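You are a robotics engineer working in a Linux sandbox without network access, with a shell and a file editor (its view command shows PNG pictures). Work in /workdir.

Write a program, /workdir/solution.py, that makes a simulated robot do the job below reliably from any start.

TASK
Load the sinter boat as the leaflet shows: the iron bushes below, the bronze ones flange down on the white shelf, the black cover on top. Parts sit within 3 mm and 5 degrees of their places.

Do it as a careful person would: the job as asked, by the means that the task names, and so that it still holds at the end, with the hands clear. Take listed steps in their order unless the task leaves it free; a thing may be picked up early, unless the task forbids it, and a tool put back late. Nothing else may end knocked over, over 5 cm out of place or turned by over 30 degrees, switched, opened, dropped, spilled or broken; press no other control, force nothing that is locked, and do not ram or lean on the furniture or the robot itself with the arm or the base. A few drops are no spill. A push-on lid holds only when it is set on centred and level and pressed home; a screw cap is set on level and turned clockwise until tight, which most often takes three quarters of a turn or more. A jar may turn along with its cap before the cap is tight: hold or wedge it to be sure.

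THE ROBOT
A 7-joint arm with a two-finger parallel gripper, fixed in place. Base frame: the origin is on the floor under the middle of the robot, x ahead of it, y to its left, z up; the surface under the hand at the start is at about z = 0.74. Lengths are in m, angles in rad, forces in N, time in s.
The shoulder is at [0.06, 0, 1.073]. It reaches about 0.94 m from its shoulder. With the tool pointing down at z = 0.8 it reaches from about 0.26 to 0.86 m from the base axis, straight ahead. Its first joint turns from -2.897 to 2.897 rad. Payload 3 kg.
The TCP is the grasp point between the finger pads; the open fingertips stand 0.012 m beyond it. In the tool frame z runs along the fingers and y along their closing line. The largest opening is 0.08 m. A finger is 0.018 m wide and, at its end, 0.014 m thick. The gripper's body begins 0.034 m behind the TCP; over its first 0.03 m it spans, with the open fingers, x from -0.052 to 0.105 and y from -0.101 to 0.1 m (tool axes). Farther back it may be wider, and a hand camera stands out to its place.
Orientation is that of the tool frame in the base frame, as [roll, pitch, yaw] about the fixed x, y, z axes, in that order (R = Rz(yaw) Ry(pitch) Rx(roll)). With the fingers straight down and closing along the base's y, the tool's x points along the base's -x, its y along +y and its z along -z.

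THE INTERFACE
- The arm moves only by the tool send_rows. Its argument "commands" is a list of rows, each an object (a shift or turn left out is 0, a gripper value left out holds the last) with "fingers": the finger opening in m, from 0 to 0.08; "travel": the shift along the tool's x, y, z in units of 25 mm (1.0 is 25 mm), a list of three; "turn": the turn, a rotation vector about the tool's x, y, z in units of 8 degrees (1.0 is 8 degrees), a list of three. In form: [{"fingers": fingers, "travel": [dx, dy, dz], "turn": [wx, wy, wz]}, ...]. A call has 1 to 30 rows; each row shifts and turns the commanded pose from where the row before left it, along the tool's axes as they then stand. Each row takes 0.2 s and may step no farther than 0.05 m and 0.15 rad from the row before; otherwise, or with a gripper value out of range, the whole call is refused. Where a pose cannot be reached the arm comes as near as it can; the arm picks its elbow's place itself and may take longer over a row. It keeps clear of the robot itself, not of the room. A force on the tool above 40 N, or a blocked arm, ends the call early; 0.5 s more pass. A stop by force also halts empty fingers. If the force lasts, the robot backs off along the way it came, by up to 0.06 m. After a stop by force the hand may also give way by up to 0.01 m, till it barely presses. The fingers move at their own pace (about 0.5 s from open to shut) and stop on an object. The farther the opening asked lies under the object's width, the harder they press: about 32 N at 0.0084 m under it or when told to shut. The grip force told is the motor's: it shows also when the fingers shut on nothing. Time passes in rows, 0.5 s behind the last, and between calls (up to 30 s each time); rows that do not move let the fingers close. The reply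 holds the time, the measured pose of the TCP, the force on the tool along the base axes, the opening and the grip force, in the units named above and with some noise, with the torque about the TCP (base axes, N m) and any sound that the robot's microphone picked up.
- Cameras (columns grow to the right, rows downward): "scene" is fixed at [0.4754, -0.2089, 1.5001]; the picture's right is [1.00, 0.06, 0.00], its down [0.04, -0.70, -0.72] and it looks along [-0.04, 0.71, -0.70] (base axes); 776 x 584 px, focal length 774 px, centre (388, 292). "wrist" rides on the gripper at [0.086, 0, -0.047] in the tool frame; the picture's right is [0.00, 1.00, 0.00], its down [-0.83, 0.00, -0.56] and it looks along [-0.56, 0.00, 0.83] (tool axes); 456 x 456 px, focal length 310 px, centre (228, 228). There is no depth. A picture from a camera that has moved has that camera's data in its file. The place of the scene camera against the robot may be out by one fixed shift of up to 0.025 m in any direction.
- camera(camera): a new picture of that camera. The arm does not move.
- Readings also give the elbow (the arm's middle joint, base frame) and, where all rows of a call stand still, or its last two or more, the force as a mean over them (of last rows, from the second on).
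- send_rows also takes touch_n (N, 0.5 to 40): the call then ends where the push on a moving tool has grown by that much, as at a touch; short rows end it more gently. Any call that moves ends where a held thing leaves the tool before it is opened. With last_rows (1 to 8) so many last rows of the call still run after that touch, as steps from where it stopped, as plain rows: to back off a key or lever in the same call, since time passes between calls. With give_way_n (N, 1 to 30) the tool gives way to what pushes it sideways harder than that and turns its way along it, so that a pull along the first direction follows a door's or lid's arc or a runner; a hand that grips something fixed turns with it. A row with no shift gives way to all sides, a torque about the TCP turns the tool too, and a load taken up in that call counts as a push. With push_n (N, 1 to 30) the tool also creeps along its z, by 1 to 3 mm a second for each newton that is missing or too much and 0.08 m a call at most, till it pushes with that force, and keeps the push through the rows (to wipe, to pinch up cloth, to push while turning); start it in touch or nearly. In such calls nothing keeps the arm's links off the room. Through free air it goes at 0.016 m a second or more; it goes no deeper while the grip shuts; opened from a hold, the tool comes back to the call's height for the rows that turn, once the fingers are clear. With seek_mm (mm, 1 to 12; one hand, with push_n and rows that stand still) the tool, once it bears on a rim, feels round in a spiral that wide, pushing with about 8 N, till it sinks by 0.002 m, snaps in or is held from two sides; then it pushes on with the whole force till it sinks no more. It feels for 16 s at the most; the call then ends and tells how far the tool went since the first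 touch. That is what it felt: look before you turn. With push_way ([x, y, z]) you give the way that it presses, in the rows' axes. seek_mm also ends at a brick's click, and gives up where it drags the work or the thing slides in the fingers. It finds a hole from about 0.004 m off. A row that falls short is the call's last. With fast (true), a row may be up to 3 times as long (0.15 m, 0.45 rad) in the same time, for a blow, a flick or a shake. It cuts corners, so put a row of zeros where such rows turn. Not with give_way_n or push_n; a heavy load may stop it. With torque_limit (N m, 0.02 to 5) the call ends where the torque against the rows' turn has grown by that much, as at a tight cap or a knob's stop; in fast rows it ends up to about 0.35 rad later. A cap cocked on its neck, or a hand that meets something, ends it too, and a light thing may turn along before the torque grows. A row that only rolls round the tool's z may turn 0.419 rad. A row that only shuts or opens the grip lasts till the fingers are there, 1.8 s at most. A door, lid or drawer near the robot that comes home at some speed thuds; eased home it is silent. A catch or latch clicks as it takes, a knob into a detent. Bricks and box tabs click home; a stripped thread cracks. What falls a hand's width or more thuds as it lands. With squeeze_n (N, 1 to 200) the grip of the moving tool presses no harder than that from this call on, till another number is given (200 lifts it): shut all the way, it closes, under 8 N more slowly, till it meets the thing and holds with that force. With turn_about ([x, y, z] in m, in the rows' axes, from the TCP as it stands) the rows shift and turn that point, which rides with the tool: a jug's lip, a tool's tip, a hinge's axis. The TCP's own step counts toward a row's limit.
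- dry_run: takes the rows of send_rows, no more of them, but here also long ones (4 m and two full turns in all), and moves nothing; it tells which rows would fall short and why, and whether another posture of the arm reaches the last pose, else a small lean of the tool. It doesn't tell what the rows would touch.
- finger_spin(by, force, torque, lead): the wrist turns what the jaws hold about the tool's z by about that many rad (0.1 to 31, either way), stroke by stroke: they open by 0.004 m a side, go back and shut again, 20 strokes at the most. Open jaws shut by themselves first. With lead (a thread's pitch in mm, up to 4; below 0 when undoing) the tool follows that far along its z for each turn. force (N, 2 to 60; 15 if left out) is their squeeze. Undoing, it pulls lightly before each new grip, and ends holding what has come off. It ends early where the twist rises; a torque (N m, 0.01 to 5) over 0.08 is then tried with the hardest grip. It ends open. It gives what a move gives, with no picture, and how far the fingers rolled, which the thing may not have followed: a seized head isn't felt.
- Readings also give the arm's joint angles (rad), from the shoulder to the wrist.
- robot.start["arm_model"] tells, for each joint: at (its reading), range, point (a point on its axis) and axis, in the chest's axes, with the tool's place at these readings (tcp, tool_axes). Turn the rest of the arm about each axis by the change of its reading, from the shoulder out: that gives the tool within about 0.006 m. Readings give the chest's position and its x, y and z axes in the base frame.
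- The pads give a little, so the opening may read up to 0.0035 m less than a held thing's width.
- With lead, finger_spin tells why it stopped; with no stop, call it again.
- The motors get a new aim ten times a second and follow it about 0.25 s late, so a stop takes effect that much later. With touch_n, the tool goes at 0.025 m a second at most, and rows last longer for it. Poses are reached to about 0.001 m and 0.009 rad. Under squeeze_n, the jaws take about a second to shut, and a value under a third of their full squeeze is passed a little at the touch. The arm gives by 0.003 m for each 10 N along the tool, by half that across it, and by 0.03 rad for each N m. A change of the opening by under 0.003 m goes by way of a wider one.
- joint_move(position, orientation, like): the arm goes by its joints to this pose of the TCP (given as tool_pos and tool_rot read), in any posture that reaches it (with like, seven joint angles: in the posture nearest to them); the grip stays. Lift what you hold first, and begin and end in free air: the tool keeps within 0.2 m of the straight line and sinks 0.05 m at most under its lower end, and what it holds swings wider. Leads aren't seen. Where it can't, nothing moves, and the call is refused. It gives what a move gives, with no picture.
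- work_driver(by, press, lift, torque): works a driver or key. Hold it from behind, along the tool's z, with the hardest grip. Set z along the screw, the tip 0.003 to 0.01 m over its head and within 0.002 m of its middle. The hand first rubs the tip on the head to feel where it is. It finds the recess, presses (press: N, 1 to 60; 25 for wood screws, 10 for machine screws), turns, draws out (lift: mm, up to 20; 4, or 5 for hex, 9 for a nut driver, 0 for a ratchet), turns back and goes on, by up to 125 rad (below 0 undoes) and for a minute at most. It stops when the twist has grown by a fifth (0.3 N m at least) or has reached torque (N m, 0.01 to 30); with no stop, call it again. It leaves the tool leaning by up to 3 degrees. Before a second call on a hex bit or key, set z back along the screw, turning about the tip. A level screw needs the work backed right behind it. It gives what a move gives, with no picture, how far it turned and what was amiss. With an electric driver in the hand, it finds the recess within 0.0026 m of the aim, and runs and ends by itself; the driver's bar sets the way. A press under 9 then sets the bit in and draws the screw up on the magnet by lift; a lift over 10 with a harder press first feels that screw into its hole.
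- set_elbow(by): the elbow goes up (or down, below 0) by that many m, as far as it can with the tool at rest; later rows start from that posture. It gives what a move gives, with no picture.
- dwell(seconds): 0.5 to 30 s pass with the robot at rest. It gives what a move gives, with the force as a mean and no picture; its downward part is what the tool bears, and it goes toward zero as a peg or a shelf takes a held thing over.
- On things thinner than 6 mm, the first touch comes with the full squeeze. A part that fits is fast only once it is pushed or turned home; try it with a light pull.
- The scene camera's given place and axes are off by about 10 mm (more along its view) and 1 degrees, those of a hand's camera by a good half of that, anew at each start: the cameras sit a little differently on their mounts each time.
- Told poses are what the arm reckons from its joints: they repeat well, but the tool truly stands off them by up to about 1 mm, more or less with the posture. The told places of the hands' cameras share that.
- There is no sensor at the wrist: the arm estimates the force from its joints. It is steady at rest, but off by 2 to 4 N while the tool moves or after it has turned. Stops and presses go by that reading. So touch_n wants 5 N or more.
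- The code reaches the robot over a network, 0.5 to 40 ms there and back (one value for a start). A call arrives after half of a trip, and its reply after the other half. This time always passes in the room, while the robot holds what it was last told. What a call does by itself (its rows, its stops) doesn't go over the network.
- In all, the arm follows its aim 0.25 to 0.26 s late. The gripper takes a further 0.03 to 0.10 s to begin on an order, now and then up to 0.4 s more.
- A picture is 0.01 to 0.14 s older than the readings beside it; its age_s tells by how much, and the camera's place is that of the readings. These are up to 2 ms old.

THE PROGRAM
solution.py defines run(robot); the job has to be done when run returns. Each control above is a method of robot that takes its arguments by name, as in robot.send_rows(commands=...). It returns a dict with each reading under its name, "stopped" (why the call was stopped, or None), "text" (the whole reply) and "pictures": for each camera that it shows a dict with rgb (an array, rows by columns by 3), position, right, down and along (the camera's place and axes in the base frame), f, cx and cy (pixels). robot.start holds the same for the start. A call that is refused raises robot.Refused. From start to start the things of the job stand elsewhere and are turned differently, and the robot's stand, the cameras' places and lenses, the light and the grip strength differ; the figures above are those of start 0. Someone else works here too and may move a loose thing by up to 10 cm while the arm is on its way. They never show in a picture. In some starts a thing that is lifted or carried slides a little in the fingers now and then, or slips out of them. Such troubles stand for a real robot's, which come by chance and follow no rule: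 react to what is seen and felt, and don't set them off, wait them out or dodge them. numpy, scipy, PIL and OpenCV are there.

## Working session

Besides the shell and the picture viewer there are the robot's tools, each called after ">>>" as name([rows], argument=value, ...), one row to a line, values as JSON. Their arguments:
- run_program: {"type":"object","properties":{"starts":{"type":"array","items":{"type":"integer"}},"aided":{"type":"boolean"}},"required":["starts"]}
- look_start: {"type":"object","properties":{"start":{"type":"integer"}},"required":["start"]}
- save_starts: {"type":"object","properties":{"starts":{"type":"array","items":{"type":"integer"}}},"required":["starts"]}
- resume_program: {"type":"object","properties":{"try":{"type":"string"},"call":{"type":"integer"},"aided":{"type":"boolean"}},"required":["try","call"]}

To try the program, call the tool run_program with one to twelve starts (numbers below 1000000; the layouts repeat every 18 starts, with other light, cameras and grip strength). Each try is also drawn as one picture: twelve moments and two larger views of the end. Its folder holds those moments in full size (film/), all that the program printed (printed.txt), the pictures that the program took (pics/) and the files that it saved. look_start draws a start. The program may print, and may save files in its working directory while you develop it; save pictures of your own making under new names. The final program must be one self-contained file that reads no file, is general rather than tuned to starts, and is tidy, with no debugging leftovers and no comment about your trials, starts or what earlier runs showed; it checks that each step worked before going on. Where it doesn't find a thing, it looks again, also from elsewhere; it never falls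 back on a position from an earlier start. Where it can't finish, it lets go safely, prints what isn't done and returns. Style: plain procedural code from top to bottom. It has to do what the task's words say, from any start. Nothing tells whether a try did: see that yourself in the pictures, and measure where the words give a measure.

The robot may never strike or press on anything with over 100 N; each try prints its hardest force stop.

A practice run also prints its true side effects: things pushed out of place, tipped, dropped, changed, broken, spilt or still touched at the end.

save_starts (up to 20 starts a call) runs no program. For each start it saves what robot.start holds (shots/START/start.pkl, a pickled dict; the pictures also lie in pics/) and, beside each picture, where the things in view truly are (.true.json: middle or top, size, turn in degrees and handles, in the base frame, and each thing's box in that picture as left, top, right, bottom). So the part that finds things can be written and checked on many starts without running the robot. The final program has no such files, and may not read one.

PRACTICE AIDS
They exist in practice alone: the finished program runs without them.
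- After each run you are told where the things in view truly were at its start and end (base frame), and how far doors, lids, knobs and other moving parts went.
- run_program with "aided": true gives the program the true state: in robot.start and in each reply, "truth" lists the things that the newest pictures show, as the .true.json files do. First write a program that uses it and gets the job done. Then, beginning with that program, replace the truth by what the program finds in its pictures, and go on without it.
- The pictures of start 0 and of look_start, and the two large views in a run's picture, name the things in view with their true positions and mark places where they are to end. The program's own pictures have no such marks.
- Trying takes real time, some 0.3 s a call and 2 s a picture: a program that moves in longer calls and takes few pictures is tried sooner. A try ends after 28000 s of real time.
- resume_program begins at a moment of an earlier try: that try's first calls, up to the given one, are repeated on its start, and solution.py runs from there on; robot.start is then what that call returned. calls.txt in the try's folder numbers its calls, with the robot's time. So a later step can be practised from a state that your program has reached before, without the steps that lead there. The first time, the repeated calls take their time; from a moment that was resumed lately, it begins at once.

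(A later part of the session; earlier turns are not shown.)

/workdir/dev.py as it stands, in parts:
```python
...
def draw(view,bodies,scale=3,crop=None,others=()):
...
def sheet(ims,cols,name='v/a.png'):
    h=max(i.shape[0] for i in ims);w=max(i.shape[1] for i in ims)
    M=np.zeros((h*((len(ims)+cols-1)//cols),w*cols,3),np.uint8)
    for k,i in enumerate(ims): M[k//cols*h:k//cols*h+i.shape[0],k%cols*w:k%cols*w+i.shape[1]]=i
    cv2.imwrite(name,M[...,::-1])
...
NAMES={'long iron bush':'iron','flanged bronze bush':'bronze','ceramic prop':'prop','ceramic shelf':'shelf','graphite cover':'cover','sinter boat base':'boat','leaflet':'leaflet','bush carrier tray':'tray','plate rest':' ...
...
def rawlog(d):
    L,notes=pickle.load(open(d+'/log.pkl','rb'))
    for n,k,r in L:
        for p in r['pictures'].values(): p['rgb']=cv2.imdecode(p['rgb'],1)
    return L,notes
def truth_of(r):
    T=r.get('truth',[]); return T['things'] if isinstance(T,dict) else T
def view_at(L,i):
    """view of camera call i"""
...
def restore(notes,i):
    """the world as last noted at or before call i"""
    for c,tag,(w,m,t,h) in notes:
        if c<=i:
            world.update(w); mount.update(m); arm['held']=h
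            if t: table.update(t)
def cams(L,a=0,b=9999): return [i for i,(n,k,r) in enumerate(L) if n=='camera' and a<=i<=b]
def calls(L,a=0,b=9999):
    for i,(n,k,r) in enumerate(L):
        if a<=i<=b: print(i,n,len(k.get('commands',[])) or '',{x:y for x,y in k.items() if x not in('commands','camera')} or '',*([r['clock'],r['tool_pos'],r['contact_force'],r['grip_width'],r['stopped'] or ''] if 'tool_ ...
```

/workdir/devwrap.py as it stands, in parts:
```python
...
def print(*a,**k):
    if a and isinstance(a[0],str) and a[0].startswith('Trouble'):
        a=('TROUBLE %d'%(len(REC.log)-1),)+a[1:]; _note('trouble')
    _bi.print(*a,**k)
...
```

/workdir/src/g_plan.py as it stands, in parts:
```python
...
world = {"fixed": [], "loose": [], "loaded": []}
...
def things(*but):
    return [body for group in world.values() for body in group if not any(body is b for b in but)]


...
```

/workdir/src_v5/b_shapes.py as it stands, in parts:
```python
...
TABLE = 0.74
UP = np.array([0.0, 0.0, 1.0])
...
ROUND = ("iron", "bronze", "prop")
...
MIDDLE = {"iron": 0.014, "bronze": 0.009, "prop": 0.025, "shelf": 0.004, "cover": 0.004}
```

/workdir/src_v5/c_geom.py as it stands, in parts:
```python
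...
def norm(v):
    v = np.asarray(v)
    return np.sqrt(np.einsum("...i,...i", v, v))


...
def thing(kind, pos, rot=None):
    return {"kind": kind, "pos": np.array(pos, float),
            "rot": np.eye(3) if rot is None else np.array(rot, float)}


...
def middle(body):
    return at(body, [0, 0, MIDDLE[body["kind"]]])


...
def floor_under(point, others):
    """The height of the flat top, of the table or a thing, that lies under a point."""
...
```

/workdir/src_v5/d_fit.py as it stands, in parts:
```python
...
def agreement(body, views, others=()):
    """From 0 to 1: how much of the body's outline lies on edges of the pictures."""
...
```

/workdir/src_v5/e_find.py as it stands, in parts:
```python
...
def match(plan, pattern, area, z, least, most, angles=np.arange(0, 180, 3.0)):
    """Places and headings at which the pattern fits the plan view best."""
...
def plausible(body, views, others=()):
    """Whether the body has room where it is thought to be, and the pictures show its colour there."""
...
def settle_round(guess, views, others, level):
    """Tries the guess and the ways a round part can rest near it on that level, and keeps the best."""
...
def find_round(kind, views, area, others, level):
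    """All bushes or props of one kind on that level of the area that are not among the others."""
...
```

```bash
cd /workdir; cat src/h_look.py; cat devwrap.py
```

```text
# ---------------------------------------------------------------- keeping track of things

SURE = 0.6  # a thing with a lower score is looked at again before it is believed
ghosts = []  # places where a part seemed to be and was not


def look_at(point, distance=0.2, spin=None, unlike=(), fingers=None):
    go(viewpoint(point, distance, to_polar(arm["tool"])[3] if spin is None else spin, unlike), fingers)
    return snap()


def sweep(bearing, shift=0.0):
    """Pictures of the table to both sides of a bearing, from a near and a far arc."""
    stops = [from_polar(bearing + a + shift, 0.42, 1.02, 0, 0, 0.2) for a in np.linspace(0.75, -0.75, 6)]
    stops += [from_polar(bearing + a - shift, 0.66, 1.0, 0, 0, 0.12) for a in np.linspace(-0.66, 0.66, 7)]
    views = []
    for stop in stops:
        if room(stop, 0.08, things()) > 0.015:
            go(stop, 0.08)
            views.append(snap())
    return views


def telling(views, body, others):
    """The views that would show a fair share of the body's outline."""
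    return [view for view in views if outline(view, body, others)[3] > 0.2]


def measure(part, views):
    """The thing as the views show it near where it was; None if it is not there."""
    others, kind = things(part), part["kind"]
    if kind in MIDDLE:
        settle = settle_round if kind in ROUND else settle_plate
        body = settle(part, views, others, floor_under(middle(part), others))
    else:
        body = best_of([fit(part, views, LEVEL, others, WIDE)], views, others)
    there = body["score"] > 0.35 and agreement(body, telling(views, body, others)[-1:], others) > 0.3
    return body if there and (kind not in MIDDLE or plausible(body, views, others)) else None


def refit(body, view, others, span=0.003):
    """A thing that stands level at a known height, moved sideways to where the view shows it."""
    near = slide_onto(body, [view], grid(span, 0.0005), others)[0]
    return best_of([fit(near, [view], SLIDING, others, NEAR)], [view], others)


def forget(body):
    for group in world.values():
        group[:] = [other for other in group if other is not body]


def missing(kind):
    return COUNT[kind] - sum(body["kind"] == kind for body in things())


def covered(body):
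    """Whether a plate lies over a loaded part."""
    return any(other["pos"][2] > body["pos"][2] + 0.02 and norm((other["pos"] - body["pos"])[:2]) < 0.12
               for other in things() if other["kind"] in FLAT)


def drop_the_gone(views, area):
    """Forgets the things in the area that the views show to be no longer there."""
    for body in world["loose"] + ([] if any(map(missing, FLAT)) else world["loaded"][::-1]):
        loose = any(body is other for other in world["loose"])
        near = showing(telling(views, body, things(body)), body["pos"] + 0.065 * UP, things(body), 3)
        if len(near) > 1 and np.abs(body["pos"] - area[0])[:2].max() < area[1] and (loose or not covered(body)):
            found = measure(body, near[::-1])
            if found and loose:
                body.update(found)
            elif not found or norm(middle(found) - middle(body)) > 0.007:
                forget(body)


def candidates(kind, views, area):
    """What might be a missing thing, on the table, the boat or the stack; the likeliest first."""
    boat = world["fixed"][0]
    levels = [(TABLE, area)]
    if kind in MIDDLE and norm((boat["pos"] - area[0])[:2]) < area[1] + 0.1:
        heights = [boat["pos"][2] + z for z in (BASE_TOP, SHELF_TOP, SHELF_TOP + SHOULDER)]
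        levels += [(z, (boat["pos"], 0.18)) for z in heights
                   if z == heights[0] or any(body["pos"][2] + 0.06 > z for body in world["loaded"])]
    found = []
    for level, where in levels:
        if missing(kind) > sum(body["score"] > SURE for body in found):
            found += (find_round if kind in ROUND else find_slab)(kind, views, where, things(), level)
    return sorted(found, key=lambda body: 0.06 * norm(body["pos"] - area[0]) / area[1] - body["score"]
                  + 0.15 * sum(norm(middle(body) - ghost) < 0.02 for ghost in ghosts if kind in MIDDLE))


def confirmed(part):
    """A part that was poorly seen, as two closer views show it; None if it is not there."""
    views = []
    try:
        for _ in range(2):
            views.append(look_at(middle(part), 0.2 if part["kind"] in ROUND else 0.25, unlike=views, fingers=0.08))
    except Trouble:
        return None
    return highest(filter(None, [measure(part, views)]), 0.42)


def clashes(part):
    """Whether a bush or prop would take the same room as a known one."""
    return part["kind"] in ROUND and any(overlap(part, other) for other in things() if other["kind"] in ROUND)


def find_the_missing(views, area, kinds=tuple(COUNT)):
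    """Adds the missing things that the views show; takes a closer look at the doubtful ones."""
    for kind in kinds:
        doubts = 0
        for body in candidates(kind, views, area) if missing(kind) else []:
            if not missing(kind) or doubts == 4 or clashes(body):
                continue
            if kind in MIDDLE and body["score"] < SURE:
                seen, body = body, confirmed(body)
                if not body or clashes(body):
                    ghosts.append(middle(seen))
                    doubts += 1
                    continue
            world["loose"].append(body)


def search(point):
    """Looks round a point from three sides and brings what is known of that place up to date."""
    out = (point - arm["shoulder"]) * [1, 1, 0]
    point = np.r_[(point - unit(out) * max(0, norm(out) - 0.82))[:2], TABLE + 0.02]
    views = []
    for _ in range(3):
        views.append(look_at(point, 0.3, unlike=views, fingers=0.08))
    find_the_missing(views, (point, 0.26), FLAT)
    drop_the_gone(views, (point, 0.18))
    find_the_missing(views, (point, 0.26))


def search_everywhere(shift):
    boat = world["fixed"][0]
    views = sweep(heading(boat["pos"] - arm["shoulder"]), shift)
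    find_the_missing(views, (boat["pos"], 0.62), FLAT)
    drop_the_gone(views, (boat["pos"], 0.62))
    find_the_missing(views, (boat["pos"], 0.62))


def locate_boat(shift):
    """The boat, roughly, and the views of a sweep over the table round it."""
    scene = make_view(arm["robot"].camera(camera="scene")["pictures"]["scene"] if shift
                      else arm["robot"].start["pictures"]["scene"])
    guess = find_boat(scene)
    centre = guess["pos"] if guess else at_height(scene, scene["centre"], TABLE)
    views = sweep(heading(centre - arm["shoulder"]), shift)
    likely = sorted(views, key=lambda view: -outline(view, guess)[3])[:3] if guess and not shift else views
    boat = highest(filter(None, map(find_boat, likely)))
    if not boat:
        raise Trouble("the boat was not found")
    boat = thing("boat", np.r_[boat["pos"][:2], TABLE + 0.004], about_z(heading(boat["rot"][:, 0])))
    if heading(boat["rot"].T @ (boat["pos"] - arm["shoulder"])) < 0:
        boat["rot"] = boat["rot"] @ about_z(np.pi)
    return boat, views


def measure_boat(boat, views):
    """Looks at the boat from all sides and fits the hand camera's mount on it; gives it and the new views."""
    close = []
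    for spin, tilt, distance in ((-1.4, 0.25, 0.24), (0, -0.05, 0.22), (0, 0.45, 0.22),
                                 (1.57, 0, 0.2), (1.57, 0.45, 0.22), (3.0, 0.15, 0.22)):
        rot = about_z(heading(boat["rot"][:, 1]) + spin) @ DOWN @ turn([0, tilt, 0])
        eye = at(boat, [0, 0, 0.025]) - distance * rot @ arm["lens"]["rot"][:, 2]
        tool = pose(eye - rot @ arm["lens"]["pos"], rot)
        if in_reach(tool) and room(tool, 0.08, things()) > 0.015:
            go(tool)
            close.append(snap())
    marks = at(boat, [(x, y, BASE_TOP) for x in (-END, 0, END) for y in (-0.03, 0, 0.03)])
    wide = [view for view in views if in_sight(view, marks).sum() >= 5]
    for span, used in ((0.021, close), (0.012, close + wide), (0.005, close + wide)):
        seen = [boat_in(view, boat, span) for view in used]
        used = [(view, body) for view, body in zip(used, seen) if body["score"] > 0.4]
        if len(used) < 3:
            raise Trouble("the boat was not seen well enough")
        boat, misfit = calibrate(boat, *zip(*used))
    if misfit > 1.5:
        raise Trouble("the pictures of the boat do not agree")
    return thing("boat", np.r_[boat["pos"][:2], TABLE + 0.004], about_z(heading(boat["rot"][:, 0]))), close


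def survey(shift):
    """Finds the boat, the leaflet, the free parts of the table and all that lies on it."""
    boat, views = locate_boat(shift)
    area = (boat["pos"], 0.62)
    learn_table_colour(views)
    world["fixed"] = list(filter(None, [boat, find_leaflet(views, area)]))
    boat, close = measure_boat(boat, views)
    world["fixed"] = list(filter(None, [boat, thing("fixture", boat["pos"] - 0.004 * UP, boat["rot"]),
                                        find_leaflet(views, area)]))
    bare = bare_table(views, area)
    table["corner"] = np.r_[area[0][:2] - area[1], TABLE]
    table["outline"] = table_outline(bare, table["corner"])
    table["free"] = CELL * cv2.distanceTransform(bare, cv2.DIST_L2, 3)
    find_the_missing(views + close, area)


def find_the_work():
    """Surveys the table; where that fails, does it again from other places."""
    for shift in (0, 0.15, -0.15):
        for group in list(world.values()) + [ghosts, snags]:
            group.clear()
        mount.update(shift=np.zeros(3), turn=np.eye(3))
        try:
            return survey(shift)
        except Trouble as trouble:
            print("Trouble:", trouble)
    raise Hopeless("the work was not found")


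# ---- development wrapper
import pickle as _pk, traceback as _tb, time as _tm
NOTES=[]
class _Rec:
    def __init__(s,r):
        s.r=r; s.start=r.start; s.Refused=r.Refused; s.log=[('start',{},r.start)]; s.clock=0
    def __getattr__(s,n):
        f=getattr(s.r,n)
        def g(**k):
            r=f(**k); s.log.append((n,k,r)); s.clock=r.get('clock',s.clock)
            if n!='camera' and (VERBOSE>1 and len(k)>1 or VERBOSE>2 or VERBOSE and r.get('stopped') and 'touch_n' not in k or VERBOSE and 'seek_mm' in k): print('   #%d'%(len(s.log)-1),n,len(k.get('commands',[])),{a:b for a,b in k.items() if a!='commands'},r.get('clock'),r.get('tool_pos'),r.get('contact_force'),r.get('grip_width'),r.get('stopped'))
            return r
        return g
VERBOSE=globals().get('VERBOSE',1)
def _spy(name,after):
    f=globals()[name]
    def g(*a,**k):
        r=f(*a,**k); after(r,*a); return r
    globals()[name]=g
def _note(tag):
    import copy
    NOTES.append((len(REC.log)-1,tag,copy.deepcopy((world,mount,table if tag=='found' else None,arm['held']))))
def _took(r,part,plan):
    p=to_polar(plan['tool']); g=plan['grip']
    print('#%d t%d %s (%.3f %.3f %.3f) lean %d s%.2f | cost %.1f spin %.1f tilt %d open %d/%.1f%s'%(len(REC.log)-1,REC.clock,part['kind'],*part['pos'],np.degrees(lean(part)),part['score'],plan['cost'],p[3],np.degrees(np.arctan2(g['rot'][0,2],-g['rot'][2,2])),plan['opening']*1000,arm['opening']*1000,'' if plan['direct'] else ' DETOUR')); _note('took')
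def _found(r):
    print('#%d t%d found'%(len(REC.log)-1,REC.clock),' '.join('%s%.2f'%(b['kind'][:2],b.get('score',0)) for b in world['fixed'][2:]+world['loose']),'mount',(1000*mount['shift']).round(1)); _note('found')
_spy('take',_took); _spy('find_the_work',_found)
import builtins as _bi
def print(*a,**k):
    if a and isinstance(a[0],str) and a[0].startswith('Trouble'):
        a=('TROUBLE %d'%(len(REC.log)-1),)+a[1:]; _note('trouble')
    _bi.print(*a,**k)
_cg=check_grip
def check_grip():
    h=arm['held']; v=_cg(); d=1000*(middle(arm['held'])-middle(h))
    if norm(d)>0.3: print('   grip',d,'%.1f'%np.degrees(norm(turn_between(h['rot'],arm['held']['rot']))))
    return v
_lo=lower_over_peg
def lower_over_peg(place,peg):
    n=len(REC.log)
    try: _lo(place,peg)
    finally: print('   seat',1000*(arm['tool']['pos']-tool_for(arm['held'],place)['pos']),'calls',len(REC.log)-n)
_sa=sits_at
_bs=bushes_sit; _quiet=[0]
def bushes_sit(place):
    _quiet[0]=1
    try: r=_bs(place)
    finally: _quiet[0]=0
    if not r: print('   DOUBT #%d'%(len(REC.log)-1))
    return r
def sits_at(body,place):
    r=_sa(body,place)
    if (not _quiet[0] or not r or body['score']<0.5) and norm(body['pos']-place['pos'])<0.012: print('   seen',1000*(body['pos']-place['pos']),'%.1f'%np.degrees(lean(body)),'%.2f'%body['score'])
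    return r
_cf=confirmed
def confirmed(part):
    r=_cf(part); print('   closer #%d'%(len(REC.log)-1),part['kind'],middle(part).round(3).tolist(),'%.2f>%.2f'%(part['score'],r['score'] if r else 0)); return r
_spy('untwist',lambda r:print('   untwisted #%d'%(len(REC.log)-1),arm['joints']))
_spy('search',lambda r,*a:(_note('searched'),print('   missing',[k for k in COUNT if missing(k)])))

_run=run
def run(robot):
    global REC
    np.set_printoptions(precision=3,suppress=True,linewidth=170)
    REC=_Rec(robot); t=_tm.time()
    try: _run(REC)
    finally:
        print('clock %.0f real %.0f cpu %.0f calls %d'%(REC.clock,_tm.time()-t,_tm.process_time(),len(REC.log)))
        L=[]
        for n,k,r in REC.log:
            r=dict(r); r['pictures']={c:dict(p,rgb=cv2.imencode('.png',p['rgb'])[1]) for c,p in r.get('pictures',{}).items()}
            L.append((n,k,r))
        _pk.dump((L,NOTES),open('log.pkl','wb'))
_run2=run
def run(robot):
    # long output goes to a file, the tool shows only the last line
    import contextlib,io
    buf=io.StringIO()
    try:
        with contextlib.redirect_stdout(buf): _run2(robot)
    finally:
        open('out.txt','w').write(buf.getvalue())
        print('\n'.join(l[:150] for l in buf.getvalue().splitlines() if l.startswith(('TROUBLE','clock','Not done','Done','Giving','The hand')))[-700:])
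```

```bash
cd /workdir; cat src/i_job.py
```

```text
# ---------------------------------------------------------------- the job

# kind, place along the boat, height of its foot over the boat's, and length of the peg that it goes over
STEPS = ([("iron", x, BASE_TOP, 0.016) for x in (0, -PITCH, PITCH)]
         + [("prop", x, BASE_TOP, 0.010) for x in (-END, END)]
         + [("shelf", 0, BASE_TOP + SHOULDER, 0.016)]
         + [("bronze", x, SHELF_TOP, 0.012) for x in (0, -PITCH, PITCH)]
         + [("prop", x, SHELF_TOP, 0.008) for x in (-END, END)]
         + [("cover", 0, SHELF_TOP + SHOULDER, 0.016)])
HOVER = 0.055
PATIENCE = 24  # attempts in a row that may pass without the load growing


def place_of(step):
    boat = world["fixed"][0]
    return thing(step[0], at(boat, [step[1], 0, step[2]]), boat["rot"])


def steps_left():
    return [step for step in STEPS if not any(body["step"] == step for body in world["loaded"])]


def sits_at(body, place):
    off = body["pos"] - place["pos"]
    return (body["kind"] == place["kind"] and norm(off[:2]) < 0.0035 and abs(off[2]) < 0.0025
            and lean(body) < 0.08 and (body["kind"] in ROUND or abs(body["rot"][2, 0]) < 0.025))


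def bearers(place):
    """The things whose pegs or spigots the part at this place goes over."""
    if place["pos"][2] < TABLE + 0.03:
        return world["fixed"][:1]
    if place["kind"] == "bronze":
        return [body for body in world["loaded"] if body["kind"] == "shelf"]
    return [body for body in world["loaded"] if body["kind"] == "prop"
            and 0.03 < (place["pos"] - body["pos"])[2] < 0.06
            and (place["kind"] in FLAT or norm((place["pos"] - body["pos"])[:2]) < 0.02)]


def centred(point, place):
    """A peg's middle, drawn toward the place by a part of the play, so that the stack stays plumb."""
    point = np.r_[point[:2], place["pos"][2]]
    off = place["pos"] - point
    return point + 0.5 * off / max(1, norm(off) / 0.0014)


def sight_peg(step):
    """Where the foot of the held bush or prop belongs, from its peg as it is now seen."""
    place, hover = place_of(step), arm["aim"]
    bearer = bearers(place)[0]
    seen = refit(bearer, check_grip(), things(bearer))
    if seen["score"] < 0.4:
        straight(shifted(hover, -0.025 * unit(hover["rot"][:, 0] * [1, 1, 0])))
        seen = highest([seen, refit(bearer, check_grip(), things(bearer))])
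        straight(hover)
    if seen["score"] < 0.3:
        raise Trouble("the peg is not to be seen")
    way = seen["rot"][:, 0] * np.sign(seen["rot"][:, 0] @ place["rot"][:, 0])
    return centred(seen["pos"] + (0 if bearer["kind"] == "prop" else step[1]) * way, place)


def sight_spigots(step):
    """The place of a plate, from its two spigots, each seen from above."""
    place = place_of(step)
    rot = place["rot"] @ about_z(np.pi) @ DOWN
    ends = []
    for prop in sorted(bearers(place), key=lambda prop: prop["pos"] @ rot[:, 0]):
        go(pose(prop["pos"] + (SHOULDER + 0.07) * UP - 0.05 * rot[:, 0], rot), 0.08)
        seen = refit(prop, snap(), things(prop))
        if seen["score"] < 0.3:
            raise Trouble("a spigot is not to be seen")
        ends.append(seen["pos"])
    return thing(step[0], centred(np.mean(ends, 0), place), about_z(heading(ends[1] - ends[0])))


def loose_parts(*kinds):
    return [body for body in world["loose"] if body["kind"] in kinds]


def choose(kind, place):
    """The part of that kind that is easiest to take, and a way to take it."""
    for shift in (0.15, -0.15, 0.0):
        if not loose_parts(kind):
            search_everywhere(shift)
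    if not loose_parts(kind):
        raise Hopeless("no %s was found" % kind)
    options = [(part, plan_grasp(part, place)) for part in loose_parts(kind)]
    return min(options, key=lambda option: (option[1]["cost"] if option[1] else 99) - option[0]["score"])


def strays():
    """The loose parts that lie on the boat or are hemmed in, the highest first."""
    boat = world["fixed"][0]
    found = [part for part in loose_parts(*MIDDLE) if part.get("hemmed")
             or (np.abs(within(boat, at(part, rims(part["kind"])))[:, :2]) < [0.105, 0.04]).all(1).any()]
    return sorted(found, key=lambda part: -middle(part)[2])


def count_the_seated():
    """Counts as loaded the loose parts that sit at a place still to be filled."""
    for step in steps_left():
        place = place_of(step)
        for part in [part for part in loose_parts(step[0]) if sits_at(part, place)][:1]:
            forget(part)
            world["loaded"].append(dict(part, pos=np.r_[part["pos"][:2], place["pos"][2]], step=step))


def remeasure(part, views):
    """Brings the part's pose up to date; tells how far it lies from what was thought."""
    found = measure(part, views)
    if not found:
        forget(part)
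        ghosts.append(middle(part))
        raise Trouble("the %s is not where it was" % part["kind"])
    others = things(part)
    level = floor_under(middle(found), others)
    if lean(found) < 0.02 and abs(found["pos"][2] - level) < 0.003:
        found = thing(found["kind"], np.r_[found["pos"][:2], level], about_z(heading(found["rot"][:, 0])))
        found = refit(found, views[-1], others)
    off = norm(middle(found) - middle(part))
    part.update(found)
    return off


def approach(part, plan, place):
    """Measures the part closely and brings the hand over it; tells how to take it, or None."""
    arm["site"] = part["pos"]
    spin = to_polar(plan["tool"])[3] if plan else np.pi
    views = [look_at(middle(part), 0.2 if part["kind"] in ROUND else 0.25, spin, fingers=0.08)]
    seen = refit(part, views[0], things(part), 0.006)
    if plan and seen["score"] > 0.5 and lean(part) < 0.03:
        part.update(seen)
    else:
        views.append(look_at(middle(part), 0.2, spin, views))
        remeasure(part, views)
    sure = False
    for _ in range(4):
        plan = plan_grasp(part, place)
        if not plan:
            return None
        go(shifted(plan["tool"], HOVER * UP), plan["opening"])
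        if sure:
            return plan
        views.append(snap())
        sure = remeasure(part, views) < 0.004
    raise Trouble("the pictures of the %s do not agree" % part["kind"])


def holding():
    return bool(arm["held"]) and arm["opening"] > 0.012


def take(part, plan):
    """Lowers the open hand over the part, shuts it, and draws the part out from under any plate."""
    if feel(plan["tool"]) > 0.003:
        snags.append(plan["tool"])
        raise Trouble("the hand touched something on its way down")
    grip = grip_on(arm["tool"], carried(plan["tool"], plan["grip"]))
    set_fingers(0.0)
    if not (0.015 if endwise(grip) else plan["width"] - 0.005) < arm["opening"] < plan["width"] + 0.003:
        snags.append(plan["tool"])
        ghosts.append(middle(part))
        raise Trouble("the fingers did not shut on the %s" % part["kind"])
    forget(part)
    grip["pos"][1] = plan["grip"]["pos"][1]
    arm["held"] = dict(plan["grip"], pos=grip["pos"])
    if plan["aside"].any():
        straight(shifted(arm["aim"], plan["aside"]), 0.01)


def check_grip():
    """Looks at the held part and takes account of where it sits in the fingers; gives the view."""
    view = snap()
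    tool, views = view["tool"], [dict(view, margin=0.0005)]
    part = carried(tool, arm["held"])
    slid = slide_onto(part, views, np.outer(np.arange(-0.012, 0, 0.0004), UP))[0]
    from_the_side = norm(unit(camera(view)["pos"] - middle(part))[:2]) > 0.45
    if from_the_side and agreement(slid, views) > agreement(part, views) + 0.1:
        part = slid
    if part["kind"] in FLAT:
        play = (0.002, 0.0003, 0.002, 0.001, 0.1, 0.05)
        part = best_of([fit(part, views, play, (), reaches, tool["rot"]) for reaches in (WIDE, (16, 12) + WIDE)], views)
        part = shifted(part, -bite(grip_on(tool, part))[1] * tool["rot"][:, 1])
    arm["held"] = grip_on(tool, part)
    return dict(view, held=part)


def opened(by):
    return round(min(0.08, arm["opening"] + by), 3)


def let_go(by=0.01):
    """Opens the fingers by that much and lifts the hand clear."""
    arm["held"] = None
    set_fingers(opened(by))
    rise(HOVER)


def set_down():
    """Stands the held part on a free spot of the table, from where it can be taken anew."""
    tool = plan_set_down(arm["held"], opened(0.025))
    go(shifted(tool, 0.03 * UP))
    arm["site"] = tool["pos"]
    feel(shifted(tool, -0.012 * UP), 6)
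    if not holding():
        raise Trouble("the part has slipped out")
    part = carried(arm["tool"], arm["held"])
    if lean(part) < 0.5:
        part = thing(part["kind"], np.r_[part["pos"][:2], TABLE], about_z(heading(part["rot"][:, 0])))
    world["loose"].append(dict(part, score=1.0))
    let_go(0.025)


def lower_over_peg(place, peg):
    """Lowers the held part to its seat; where it stops short, looks at the grip again and tries round about."""
    misses = [about_z(angle) @ [0.0024, 0, 0] for angle in np.radians([120, 240, 0, 180, 300, 60])]
    for miss in [np.zeros(3)] * 2 + misses:
        tool = tool_for(arm["held"], place)
        trial = shifted(tool, miss)
        straight(shifted(trial, (peg + 0.009) * UP))
        straight(shifted(trial, (peg + 0.005) * UP))
        feel(shifted(trial, -0.006 * UP))
        if 0.002 < (arm["tool"]["pos"] - tool["pos"])[2] < peg - 0.002:
            feel(shifted(trial, -0.002 * UP), 14)
        if not holding():
            raise Trouble("the part has slipped out")
        if (arm["tool"]["pos"] - tool["pos"])[2] < min(0.006, peg - 0.0035):
            return
        straight(shifted(trial, (peg + 0.025) * UP))
        check_grip()
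    raise Trouble("the %s does not go over its peg" % place["kind"])


def check_seat(step, place):
    """Sees that the part just let go sits at its place, and counts it as loaded."""
    views = [snap()]
    seen = refit(place, views[0], things())
    proof = seen
    if step[0] in FLAT:
        views.append(look_at(middle(place), 0.25, unlike=views, fingers=0.08))
        level, free = (best_of([fit(seen, views, play, things(), WIDE)], views, things()) for play in (SLIDING, FREE))
        proof = level if level["score"] > free["score"] - 0.04 else free
    if proof["score"] < 0.4 or not sits_at(proof, place):
        raise Trouble("the %s does not sit at its place" % step[0])
    world["loaded"].append(dict(seen, step=step))


def seat(step, place):
    """Carries the held part to its place, sets it over its peg and lets go."""
    kind, _, _, peg = step
    plan = plan_place(arm["held"], place, opened(0.01))
    if not plan:
        return set_down()
    arm["site"] = place["pos"]
    place = carried(plan[1], arm["held"])
    go(shifted(plan[1], (peg + 0.025) * UP))
    if kind in ROUND:
        place["pos"] = sight_peg(step)
    else:
        check_grip()
    lower_over_peg(place, peg)
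    let_go()
    check_seat(step, place)


def put_aside(part):
    """Moves a part to a free spot of the table; tells whether there was a way to take it."""
    plan = approach(part, plan_grasp(part), None)
    if plan:
        take(part, plan)
        set_down()
    return bool(plan)


def slide_free(plate):
    """Slides a plate to where the fingers can get round it; tells whether there was a way."""
    plan = plan_slide(plate)
    if plan:
        first, shift, options = plan
        go(shifted(first, HOVER * UP), 0.0)
        if feel(first) > 0.003:
            raise Trouble("the hand touched something on its way down")
        send([first] * 3 + between(first, shifted(first, shift), 0.004), **options)
        plate["pos"] = plate["pos"] + (arm["tool"]["pos"] - first["pos"]) * [1, 1, 0]
        rise(HOVER)
        search(plate["pos"])
    return bool(plan)


def make_room(part):
    """Clears the way to a part that cannot be taken: slides it, moves a neighbour or the top of the stack."""
    if part["kind"] in FLAT and slide_free(part):
        return
    neighbours = [other for other in loose_parts(*MIDDLE) if other is not part and gap(other, middle(part)) < 0.13]
    neighbours.sort(key=lambda other: (not plan_grasp(part, None, [other]), gap(other, middle(part))))
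    stack = sorted(world["loaded"], key=lambda body: STEPS.index(body["step"]))
    part["hemmed"] = bool(plan_grasp(part, None, neighbours + stack))
    if not part["hemmed"] or not any(map(put_aside, neighbours + stack[-1:])):
        raise Trouble("there is no way to take the %s" % part["kind"])


def bushes_sit(place):
    """Whether the bushes that the plate at this place will cover are seen on their pegs."""
    view = look_at(place["pos"] - 0.02 * UP, 0.22, EASY_SPIN, fingers=0.08)
    seen = [(refit(part, view, things(part)), place_of(part["step"]))
            for part in world["loaded"] if part["kind"] in ("iron", "bronze") and not covered(part)]
    return all(part["score"] > 0.4 and sits_at(part, peg) for part, peg in seen)


def load(step):
    """One attempt at a step; whatever lies astray is cleared away first."""
    place, astray = place_of(step), strays()
    arm["site"] = place["pos"]
    if step[0] in FLAT and not astray:
        if not bushes_sit(place):
            search(place["pos"])
            count_the_seated()
            if steps_left()[0] != step or strays():
                return
        place = sight_spigots(step)
    if astray:
        part = astray[0]
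        place = place if len(astray) == 1 and part["kind"] == step[0] and step[0] in ROUND else None
        plan = plan_grasp(part, place)
    else:
        part, plan = choose(step[0], place)
    plan = approach(part, plan, place)
    if not plan:
        return make_room(part)
    take(part, plan)
    if plan["direct"]:
        seat(step, place)
    else:
        set_down()


def recover():
    """Puts down what is still held, lifts the hand clear and finds out where the parts now are."""
    site = arm["tool"]["pos"] if arm["held"] and not holding() else arm["site"]
    if holding():
        rise(0.025)
        set_down()
    else:
        let_go()
    search(site)
    if any(map(missing, MIDDLE)):
        search(world["fixed"][0]["pos"])
    if any(map(missing, MIDDLE)):
        search_everywhere(0.0)
    count_the_seated()


def load_the_boat():
    """Does the steps in their order; after a trouble, looks at what has happened and goes on from there."""
    troubled, fewest, attempts = False, len(STEPS), 0
    while steps_left() and attempts < PATIENCE:
        attempts += 1
        try:
            if troubled:
                recover()
                troubled = False
            else:
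                load(steps_left()[0])
        except Trouble as trouble:
            print("Trouble:", trouble)
            troubled = True
        if len(steps_left()) < fewest:
            fewest, attempts = len(steps_left()), 0


def withdraw():
    """Sets down whatever is still held, right where it is, and lifts the open hand clear."""
    try:
        if holding():
            feel(shifted(arm["tool"], (TABLE - arm["tool"]["pos"][2]) * UP))
            let_go()
        go(arm["home"], 0.08)
    except Trouble as trouble:
        print("The hand stays where it is:", trouble)


def run(robot):
    connect(robot)
    try:
        find_the_work()
        load_the_boat()
    except Hopeless as reason:
        print("Giving up:", reason)
    withdraw()
    if steps_left():
        print("Not done:", ", ".join(step[0] for step in steps_left()))
    else:
        print("Done: all twelve parts were seen at their places.")
```

```bash
cd /workdir; ls runs | tail -20; cat runs/037_start3034/out.txt | head -60; cat p_skew.py
```

```text
034_start3010
034_start3011
034_start3012
035_start3006
035_start3013
035_start3014
035_start3015
035_start3016
035_start3017
035_start3018
035_start3020
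035_start3021
035_start3022
035_start3023
035_start3024
036_start3030
036_start3034
036_start3036
037_start3030
037_start3034
   closer #42 iron [0.78, 0.316, 0.753] 0.60>0.61
#42 t110 found le0.82 sh0.72 co0.81 tr0.88 re0.80 pr0.76 pr0.71 pr0.71 pr0.70 br0.75 br0.73 br0.70 ir0.67 ir0.66 ir0.61 mount [  0.9   4.  -10.2]
#51 t155 iron (0.752 0.097 0.735) lean 6 s0.75 | cost 5.6 spin 2.5 tilt 40 open 39/23.4 DETOUR
   untwisted #64 [ 0.74  -0.18   0.028  2.145  0.005  1.171 -2.902]
   closer #68 iron [0.43, 0.373, 0.752] 0.43>0.00
   missing ['iron']
not lying iron
#75 t269 bronze (0.441 0.137 0.740) lean 0 s0.81 | cost 6.2 spin 1.8 tilt 40 open 35/18.9 DETOUR
   untwisted #90 [ 0.791 -0.176  0.016  2.14   0.005  1.178 -2.897]
   closer #92 bronze [0.429, 0.372, 0.757] 0.24>0.00
   missing ['bronze', 'iron']
not lying bronze
#99 t371 prop (0.698 -0.101 0.740) lean 0 s0.77 | cost 5.5 spin 2.4 tilt 39 open 37/21.3 DETOUR
   closer #113 iron [0.62, -0.358, 0.753] 0.30>0.00
   missing ['bronze', 'iron']
   skew 42 width 40.1 [([0.381, -0.349, 0.751], 131.0, 90)]
#123 t436 prop (0.403 -0.329 0.751) lean 91 s0.71 | cost 16.0 spin 0.8 tilt 91 open 56/20.6 DETOUR
   set at [ 0.351 -0.349  0.752] [([0.356, -0.355, 0.751], 41.0, 90)]
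   skew 20 width 27.4 [([0.356, -0.355, 0.751], 41.0, 90)]
#138 t470 prop (0.376 -0.377 0.751) lean 90 s0.70 | cost 16.6 spin 0.4 tilt 90 open 43/20.6 DETOUR
   set at [ 0.349 -0.329  0.751] [([0.347, -0.326, 0.751], 40.0, 90)]
   skew 40 width 39.8 [([0.347, -0.326, 0.751], 40.0, 90)]
#153 t505 prop (0.366 -0.348 0.751) lean 90 s0.72 | cost 15.9 spin 2.4 tilt -90 open 56/20.6 DETOUR
   set at [ 0.364 -0.338  0.751] [([0.36, -0.333, 0.751], -139.0, 90)]
clock 522 real 613 cpu 257 calls 160

# practice only: lays parts down, then takes them askew
def _truth(kind,point):
    r=arm['robot'].camera(camera='wrist'); T=r.get('truth',[]); T=T['things'] if isinstance(T,dict) else T
    T=[t for t in T if kind in t['name'] and 'tin' not in t['name'] and norm(np.array(t['centre'])-point)<0.12]
    T.sort(key=lambda t:norm(np.array(t['centre'])-point))
    return [(t['centre'],t['yaw'],t['tilt']) for t in T[:1]]
def run(robot):
    global round_grasps,end_grasps,skew_grasps
    connect(robot); find_the_work()
    rg,eg,sg=round_grasps,end_grasps,skew_grasps
    rng=np.random.default_rng(int(arm['robot'].start['pictures']['wrist']['rgb'][::7,::7].astype(int).sum()))
    for kind in ROUND:
        try:
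            # take it tilted one way, let it go tilted the other way
            round_grasps=lambda p:((c+15*abs(abs(grip_on(t,h)['rot'][0,2])-0.7),t,h) for c,t,h in rg(p))
            part,plan=choose(kind,None); plan=approach(part,plan,None); take(part,plan); round_grasps=rg
            spot=plan_set_down(arm['held'],0.06)
            rot=about_z(heading(spot['pos']-arm['shoulder'])+EASY_SPIN)@DOWN@turn([0,0.6,0])
            if lean({'rot':rot@arm['held']['rot']})<1: rot=about_z(heading(spot['pos']-arm['shoulder'])+EASY_SPIN)@DOWN@turn([0,-0.6,0])
            tool=pose(np.r_[spot['pos'][:2],0.8],rot); go(tool); feel(shifted(tool,-0.06*UP),6); let_go(0.03); search(tool['pos'])
            for k in range(3):
                part=[p for p in loose_parts(kind) if lean(p)>1]
                if not part: print('not lying',kind); break
                part=part[0]; want=rng.uniform(0.27,0.95)
                round_grasps=end_grasps=lambda p:[]
                skew_grasps=lambda p:((c+20*abs(abs(grip_on(t,h)['rot'][1,2])-want),t,h) for c,t,h in sg(p))
                try:
                    plan=approach(part,plan_grasp(part),None); print('   skew %.0f width %.1f'%(np.degrees(np.arcsin(abs(plan['grip']['rot'][1,2]))),1000*plan['width']),_truth(kind,middle(part)))
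                    take(part,plan); set_down(); new=world['loose'][-1]
                    print('   set at',middle(new),_truth(kind,middle(new)))
                except Trouble as t:
                    print('Trouble:',t); recover()
                round_grasps,end_grasps,skew_grasps=rg,eg,sg
        except Trouble as t:
            print('Trouble:',t); round_grasps,end_grasps,skew_grasps=rg,eg,sg; recover()
    withdraw()
```

```bash
cd /workdir; cat > t53.py <<'E'
from dev import *
L,N=rawlog('runs/037_start3034')
calls(L,52,70)
restore(N,60)
cs=cams(L,56,68); print(cs)
V=[view_at(L,i) for i in cs]
T=[t for t in truth_of(L[68][2]) if 'iron' in t['name']]; print(T)
p=np.array([0.43,0.373,0.752])
ims=[draw(v,[],3,(p,200)) for v in V]
sheet(ims,3)
E
python3 t53.py
```

```text
52 send_rows 28  162.2 [0.4293, 0.3671, 0.8009] [-1.9, -1.7, -3.4] 0.0234 
53 send_rows 25 {'touch_n': 6} 166.5 [0.4297, 0.3672, 0.7591] [-0.1, 1.1, 1.1] 0.0234 stopped in row 19: the force on the tool changed by as much as was asked; the commanded pose now lies on the row's line, as far along as the tool got
54 send_rows 2  167.6 [0.4297, 0.3672, 0.7592] [0.0, 1.1, 1.2] 0.0532 
55 send_rows 3  168.7 [0.4295, 0.367, 0.8145] [-0.2, -0.9, -0.9] 0.0532 
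56 send_rows 20  173.4 [0.4198, 0.378, 0.9911] [1.3, 1.0, 1.3] 0.0801 
57 camera  
58 send_rows 13  176.6 [0.4894, 0.3048, 0.9737] [0.5, -0.2, 1.4] 0.0801 
59 camera  
60 send_rows 19  181.0 [0.4567, 0.3838, 0.989] [1.6, 0.6, 0.3] 0.0801 
61 camera  
62 send_rows 5  184.0 [0.4566, 0.3834, 1.0892] [0.9, 1.2, 0.3] 0.0801 
63 send_rows 2  184.9 [0.4195, 0.3478, 1.1198] [1.6, 1.7, -0.8] 0.0801 
64 joint_move  {'position': [0.41948512893501244, 0.3475204196512451, 1.12], 'like': [0.7684767017331611, 0.20000000000000007, 0.0, 2.0, 0.0, 1.4, -2.900115359202827], 'orientation': [3.141592653589793, 0.0, 0.526999407346195]} 188.9 [0.4192, 0.3475, 1.12] [2.1, -0.2, 0.0] 0.0801 
65 send_rows 17  192.8 [0.3996, 0.3546, 0.8839] [2.3, 2.7, 1.8] 0.0801 
66 camera  
67 send_rows 10  195.3 [0.4526, 0.3868, 0.8862] [0.3, 0.2, -1.0] 0.0801 
68 camera  
69 send_rows 21  230.0 [0.4219, 0.1653, 0.8841] [0.9, 1.4, 1.6] 0.0801 
70 camera  
[57, 59, 61, 66, 68]
[{'name': 'long iron bush', 'centre': [0.75, -0.107, 0.754], 'size': [0.024, 0.024, 0.028], 'yaw': 69.0, 'tilt': 0, 'foot_top_z': [0.74, 0.768]}, {'name': 'long iron bush', 'centre': [0.781, 0.316, 0.754], 'size': [0.024, 0.024, 0.028], 'yaw': 51.0, 'tilt': 0, 'foot_top_z': [0.74, 0.768]}, {'name': 'long iron bush', 'centre': [0.43, 0.373, 0.752], 'size': [0.024, 0.024, 0.028], 'yaw': -136.0, 'tilt': 90, 'foot_top_z': [0.737, 0.767]}]
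```

View /workdir/v/a.png

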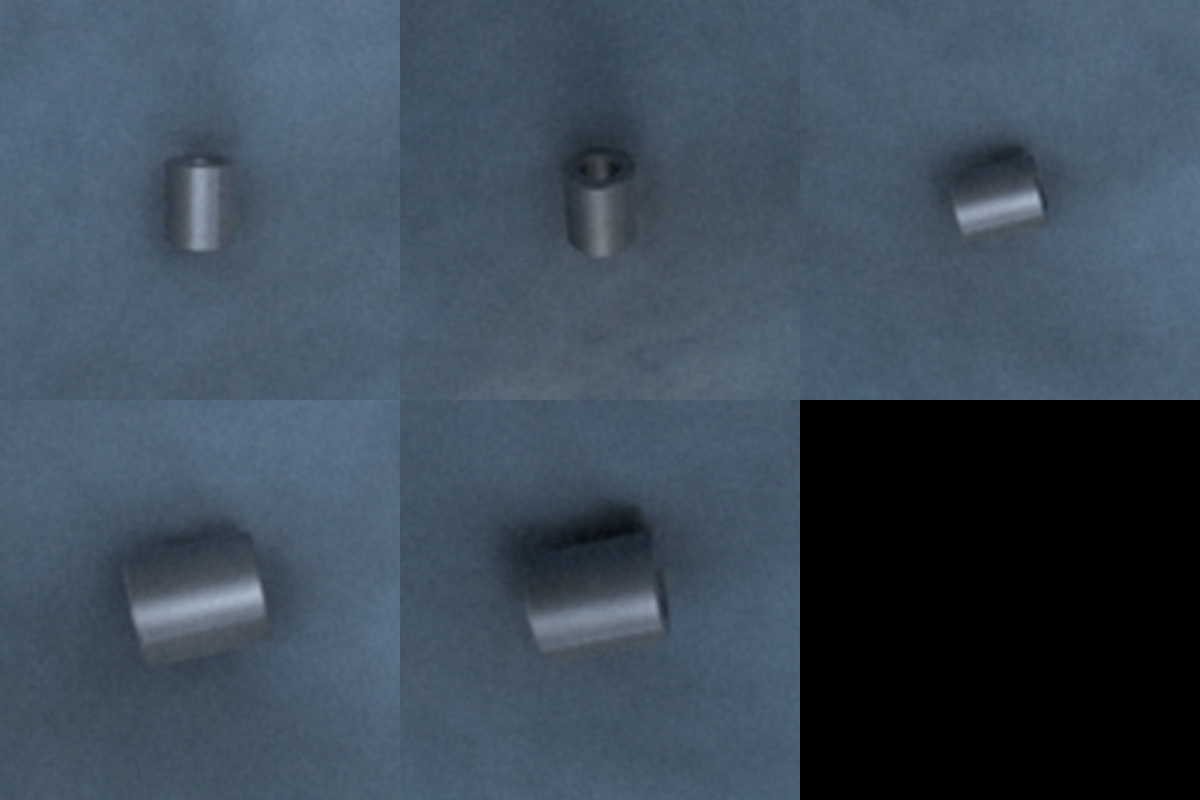

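```bash
cd /workdir; cat > t53.py <<'E'
from dev import *
L,N=rawlog('runs/037_start3034')
restore(N,60)
cs=cams(L,56,68); print(cs)
V=[view_at(L,i) for i in cs]
p=np.array([0.43,0.373,0.752])
C=find_round('iron',V[:3],(np.array([.43,.367,.76]),0.26),things(),TABLE)
for c in C: print(middle(c),c['rot'][:,2],c['score'])
c=C[0]
b=settle_round(c,V[3:],things(),TABLE); print(middle(b),b['rot'][:,2],b['score'],[agreement(b,[v]) for v in V],plausible(b,V[3:],things()))
b2=settle_round(c,V,things(),TABLE); print(middle(b2),b2['rot'][:,2],b2['score'],[agreement(b2,[v]) for v in V])
print([v['faint'] for v in V])
ims=[draw(v,[b],3,(p,130)) for v in V]+[draw(v,[b2],3,(p,130)) for v in V]
sheet(ims,5)
E
python3 t53.py
```

```text
[57, 59, 61, 66, 68]
[0.4303 0.3735 0.7516] [-0.6996  0.7143  0.0179] 0.4250776094466116
[0.4305 0.3734 0.7516] [ 0.6922 -0.7213  0.0237] 0.4195596663661158 [np.float64(0.39710727303583104), np.float64(0.42133296968500533), np.float64(0.33003634628880724), np.float64(0.3500355522904176), np.float64(0.447616840883187)] True
[0.4304 0.3735 0.7515] [ 0.6959 -0.7182  0.0017] 0.42410671328719735 [np.float64(0.3872612074394432), np.float64(0.4388812106227969), np.float64(0.33000889122725247), np.float64(0.30944852198122574), np.float64(0.44434502604985415)]
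[np.float32(2.2372084), np.float32(2.886458), np.float32(2.4973202), np.float32(2.1201282), np.float32(2.4471722)]
```

View /workdir/v/a.png

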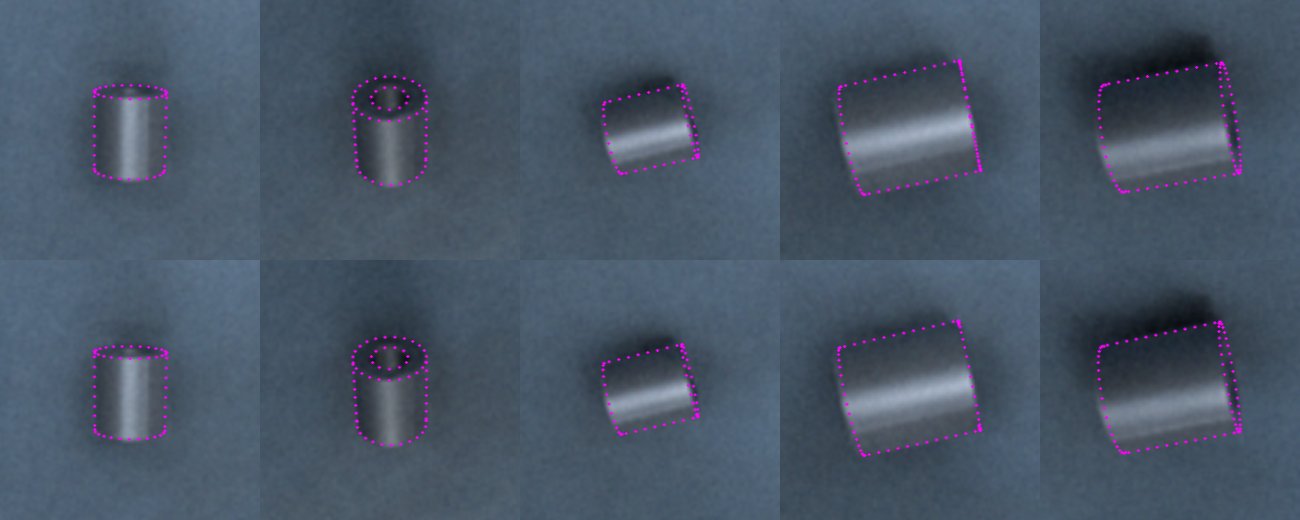

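```bash
cd /workdir; cat par.sh; nproc; grep -l "closer #" runs/*/out.txt | wc -l; grep -h "closer #" runs/*/out.txt | awk '{print $3, $NF}' | sort | awk '{a[$1]=a[$1]" "$2} END{for(k in a) print k, a[k]}'; ls -d runs/*/log.pkl | sed 's/runs\///; s/_start.*//' | uniq -c | tr '\n' ' '
```

```text
#!/bin/bash
s=$1; shift; printf '%s\n' "$@" | OMP_NUM_THREADS=1 OPENBLAS_NUM_THREADS=1 xargs -P2 -I{} sh -c "python3 $s {} 2>&1 | cat > /tmp/par_\$\$.txt; cat /tmp/par_\$\$.txt"
2
49
shelf  0.35>0.00 0.35>0.00 0.36>0.00 0.36>0.00 0.36>0.00 0.37>0.00 0.37>0.00 0.37>0.00 0.50>0.00
bronze  0.24>0.00 0.24>0.58 0.26>0.00 0.28>0.00 0.29>0.00 0.29>0.53 0.31>0.00 0.32>0.00 0.34>0.46 0.34>0.49 0.34>0.49 0.34>0.68 0.35>0.00 0.35>0.52 0.36>0.00 0.37>0.00 0.38>0.00 0.38>0.00 0.38>0.00 0.39>0.00 0.40>0.00 0.40>0.00 0.40>0.00 0.40>0.67 0.40>0.68 0.41>0.00 0.41>0.00 0.41>0.00 0.41>0.68 0.41>0.71 0.42>0.72 0.43>0.67 0.43>0.70 0.43>0.70 0.44>0.67 0.44>0.73 0.45>0.00 0.46>0.00 0.46>0.59 0.46>0.70 0.46>0.71 0.46>0.76 0.47>0.60 0.47>0.73 0.48>0.75 0.51>0.74 0.51>0.75 0.51>0.84 0.52>0.74 0.52>0.76 0.52>0.77 0.53>0.65 0.53>0.75 0.53>0.80 0.54>0.72 0.54>0.75 0.54>0.78 0.54>0.79 0.54>0.80 0.55>0.71 0.55>0.83 0.56>0.75 0.56>0.77 0.56>0.82 0.57>0.75 0.57>0.76 0.57>0.80 0.57>0.81 0.57>0.84 0.57>0.85 0.58>0.72 0.58>0.83 0.58>0.83 0.58>0.86 0.59>0.69 0.59>0.69 0.59>0.76 0.59>0.77 0.60>0.75
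prop  0.25>0.00 0.29>0.73 0.37>0.00 0.39>0.65 0.42>0.48 0.46>0.55 0.50>0.64 0.52>0.63 0.52>0.65 0.52>0.66 0.53>0.64 0.53>0.65 0.53>0.65 0.53>0.65 0.53>0.65 0.54>0.63 0.54>0.64 0.54>0.65 0.54>0.66 0.55>0.66 0.56>0.73 0.57>0.68
iron  0.24>0.00 0.25>0.00 0.25>0.00 0.25>0.00 0.25>0.00 0.26>0.00 0.26>0.00 0.26>0.00 0.26>0.00 0.26>0.00 0.26>0.00 0.26>0.00 0.26>0.42 0.27>0.00 0.27>0.00 0.27>0.00 0.27>0.00 0.27>0.00 0.27>0.00 0.27>0.00 0.28>0.00 0.28>0.00 0.28>0.00 0.28>0.00 0.29>0.00 0.29>0.00 0.29>0.00 0.29>0.48 0.30>0.00 0.30>0.00 0.30>0.00 0.30>0.00 0.30>0.00 0.30>0.00 0.30>0.00 0.31>0.00 0.31>0.00 0.32>0.00 0.32>0.43 0.34>0.00 0.34>0.00 0.34>0.59 0.35>0.00 0.35>0.43 0.36>0.00 0.37>0.00 0.39>0.54 0.40>0.46 0.40>0.48 0.40>0.58 0.41>0.00 0.41>0.51 0.41>0.60 0.43>0.00 0.43>0.51 0.44>0.55 0.44>0.63 0.45>0.53 0.47>0.43 0.48>0.48 0.49>0.53 0.50>0.56 0.50>0.68 0.52>0.52 0.53>0.52 0.53>0.54 0.53>0.56 0.54>0.63 0.55>0.59 0.55>0.71 0.56>0.50 0.56>0.55 0.57>0.58 0.57>0.64 0.57>0.66 0.58>0.65 0.58>0.66 0.58>0.70 0.59>0.56 0.59>0.57 0.59>0.68 0.59>0.68 0.59>0.71 0.60>0.60 0.60>0.61 0.60>0.62 0.60>0.63
      1 004       1 005       2 006      10 007       1 008       1 009       4 010       1 011       1 012       1 013       6 014       4 015       7 016       1 018       9 019       6 020       1 021       1 022       3 023       6 024       1 025       1 026       1 027       1 028       1 029       1 030       8 031       2 033       6 034      12 035       3 036       2 037 
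```

```bash
cd /workdir; cat > t54.py <<'E'
from dev import *
import re
d=sys.argv[1]
ev=[re.match(r'\s+closer #(\d+) (\w+) (\[.*?\]) ([\d.]+)>([\d.]+)',l) for l in open(d+'/out.txt')]
ev=[e for e in ev if e and e.group(2) in ROUND and (e.group(2)=='iron' or float(e.group(5))<0.6)]
if not ev: sys.exit()
L,N=rawlog(d)
for e in ev:
    i=int(e.group(1)); kind=e.group(2); p=np.array(eval(e.group(3)))
    cs=cams(L,i-5,i)[-2:]
    if len(cs)<2 or cs[-1]!=i: continue
    first=[n for n in N if n[1]=='found']
    if not first: continue
    restore(N,max(i,first[0][0]))
    world['loose']=[b for b in world['loose'] if norm(middle(b)-p)>0.015]
    V=[view_at(L,k) for k in cs]
    T=[t for k in cs for t in truth_of(L[k][2]) if NAMES.get(t['name']) in ROUND and norm(np.array(t['centre'])-p)<0.02]
    g=thing(kind,p-MIDDLE[kind]*UP); o=things()
    try: b=settle_round(g,V,o,floor_under(p,o))
    except Exception as x: print('err',x); continue
    tr='%s %.1f tilt %d'%(NAMES[T[0]['name']],1000*norm(np.array(T[0]['centre'])-middle(b)),T[0]['tilt']) if T else 'NONE'
    print(d[5:],i,kind,e.group(4),'%.2f'%b['score'],'views %.2f %.2f'%tuple(agreement(b,[v],o) for v in V),'moved %.1f'%(1000*norm(middle(b)-p)),'pl',int(plausible(b,V,o)),'|',tr)
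E
time ./par.sh t54.py $(grep -l "closer #" runs/*/out.txt | sed 's/.out.txt//' | while read d; do [ -f $d/log.pkl ] && echo $d; done) > /tmp/t54.txt; grep " iron 0" /tmp/t54.txt | sort -k5,5n | cut -c1-120
```

```text
real	0m28.130s
user	0m48.561s
sys	0m5.644s
```

```bash
cd /workdir; head -c 1500 /tmp/t54.txt; wc /tmp/t54.txt; ls runs/035_start3013
```

```text
Traceback (most recent call last):
  File "/workdir/t54.py", line 15, in <module>
    world['loose']=[b for b in world['loose'] if norm(middle(b)-p)>0.015]
                                                      ~~~~~~^^^
  File "/workdir/src/c_geom.py", line 70, in middle
    return at(body, [0, 0, MIDDLE[body["kind"]]])
                           ~~~~~~^^^^^^^^^^^^^^
KeyError: 'tray'
Traceback (most recent call last):
  File "/workdir/t54.py", line 15, in <module>
    world['loose']=[b for b in world['loose'] if norm(middle(b)-p)>0.015]
                                                      ~~~~~~^^^
  File "/workdir/src/c_geom.py", line 70, in middle
    return at(body, [0, 0, MIDDLE[body["kind"]]])
                           ~~~~~~^^^^^^^^^^^^^^
KeyError: 'tray'
Traceback (most recent call last):
  File "/workdir/t54.py", line 15, in <module>
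    world['loose']=[b for b in world['loose'] if norm(middle(b)-p)>0.015]
                                                      ~~~~~~^^^
  File "/workdir/src/c_geom.py", line 70, in middle
    return at(body, [0, 0, MIDDLE[body["kind"]]])
                           ~~~~~~^^^^^^^^^^^^^^
KeyError: 'tray'
Traceback (most recent call last):
  File "/workdir/t54.py", line 15, in <module>
    world['loose']=[b for b in world['loose'] if norm(middle(b)-p)>0.015]
                                                      ~~~~~~^^^
  File "/workdir/src/c_geom.py", line 70, in middle
    return at(body, [0, 0, MIDDLE[body["kind"]]])
calls.txt
film
film.png
log.pkl
out.txt
pics
printed.txt
solution.py
```

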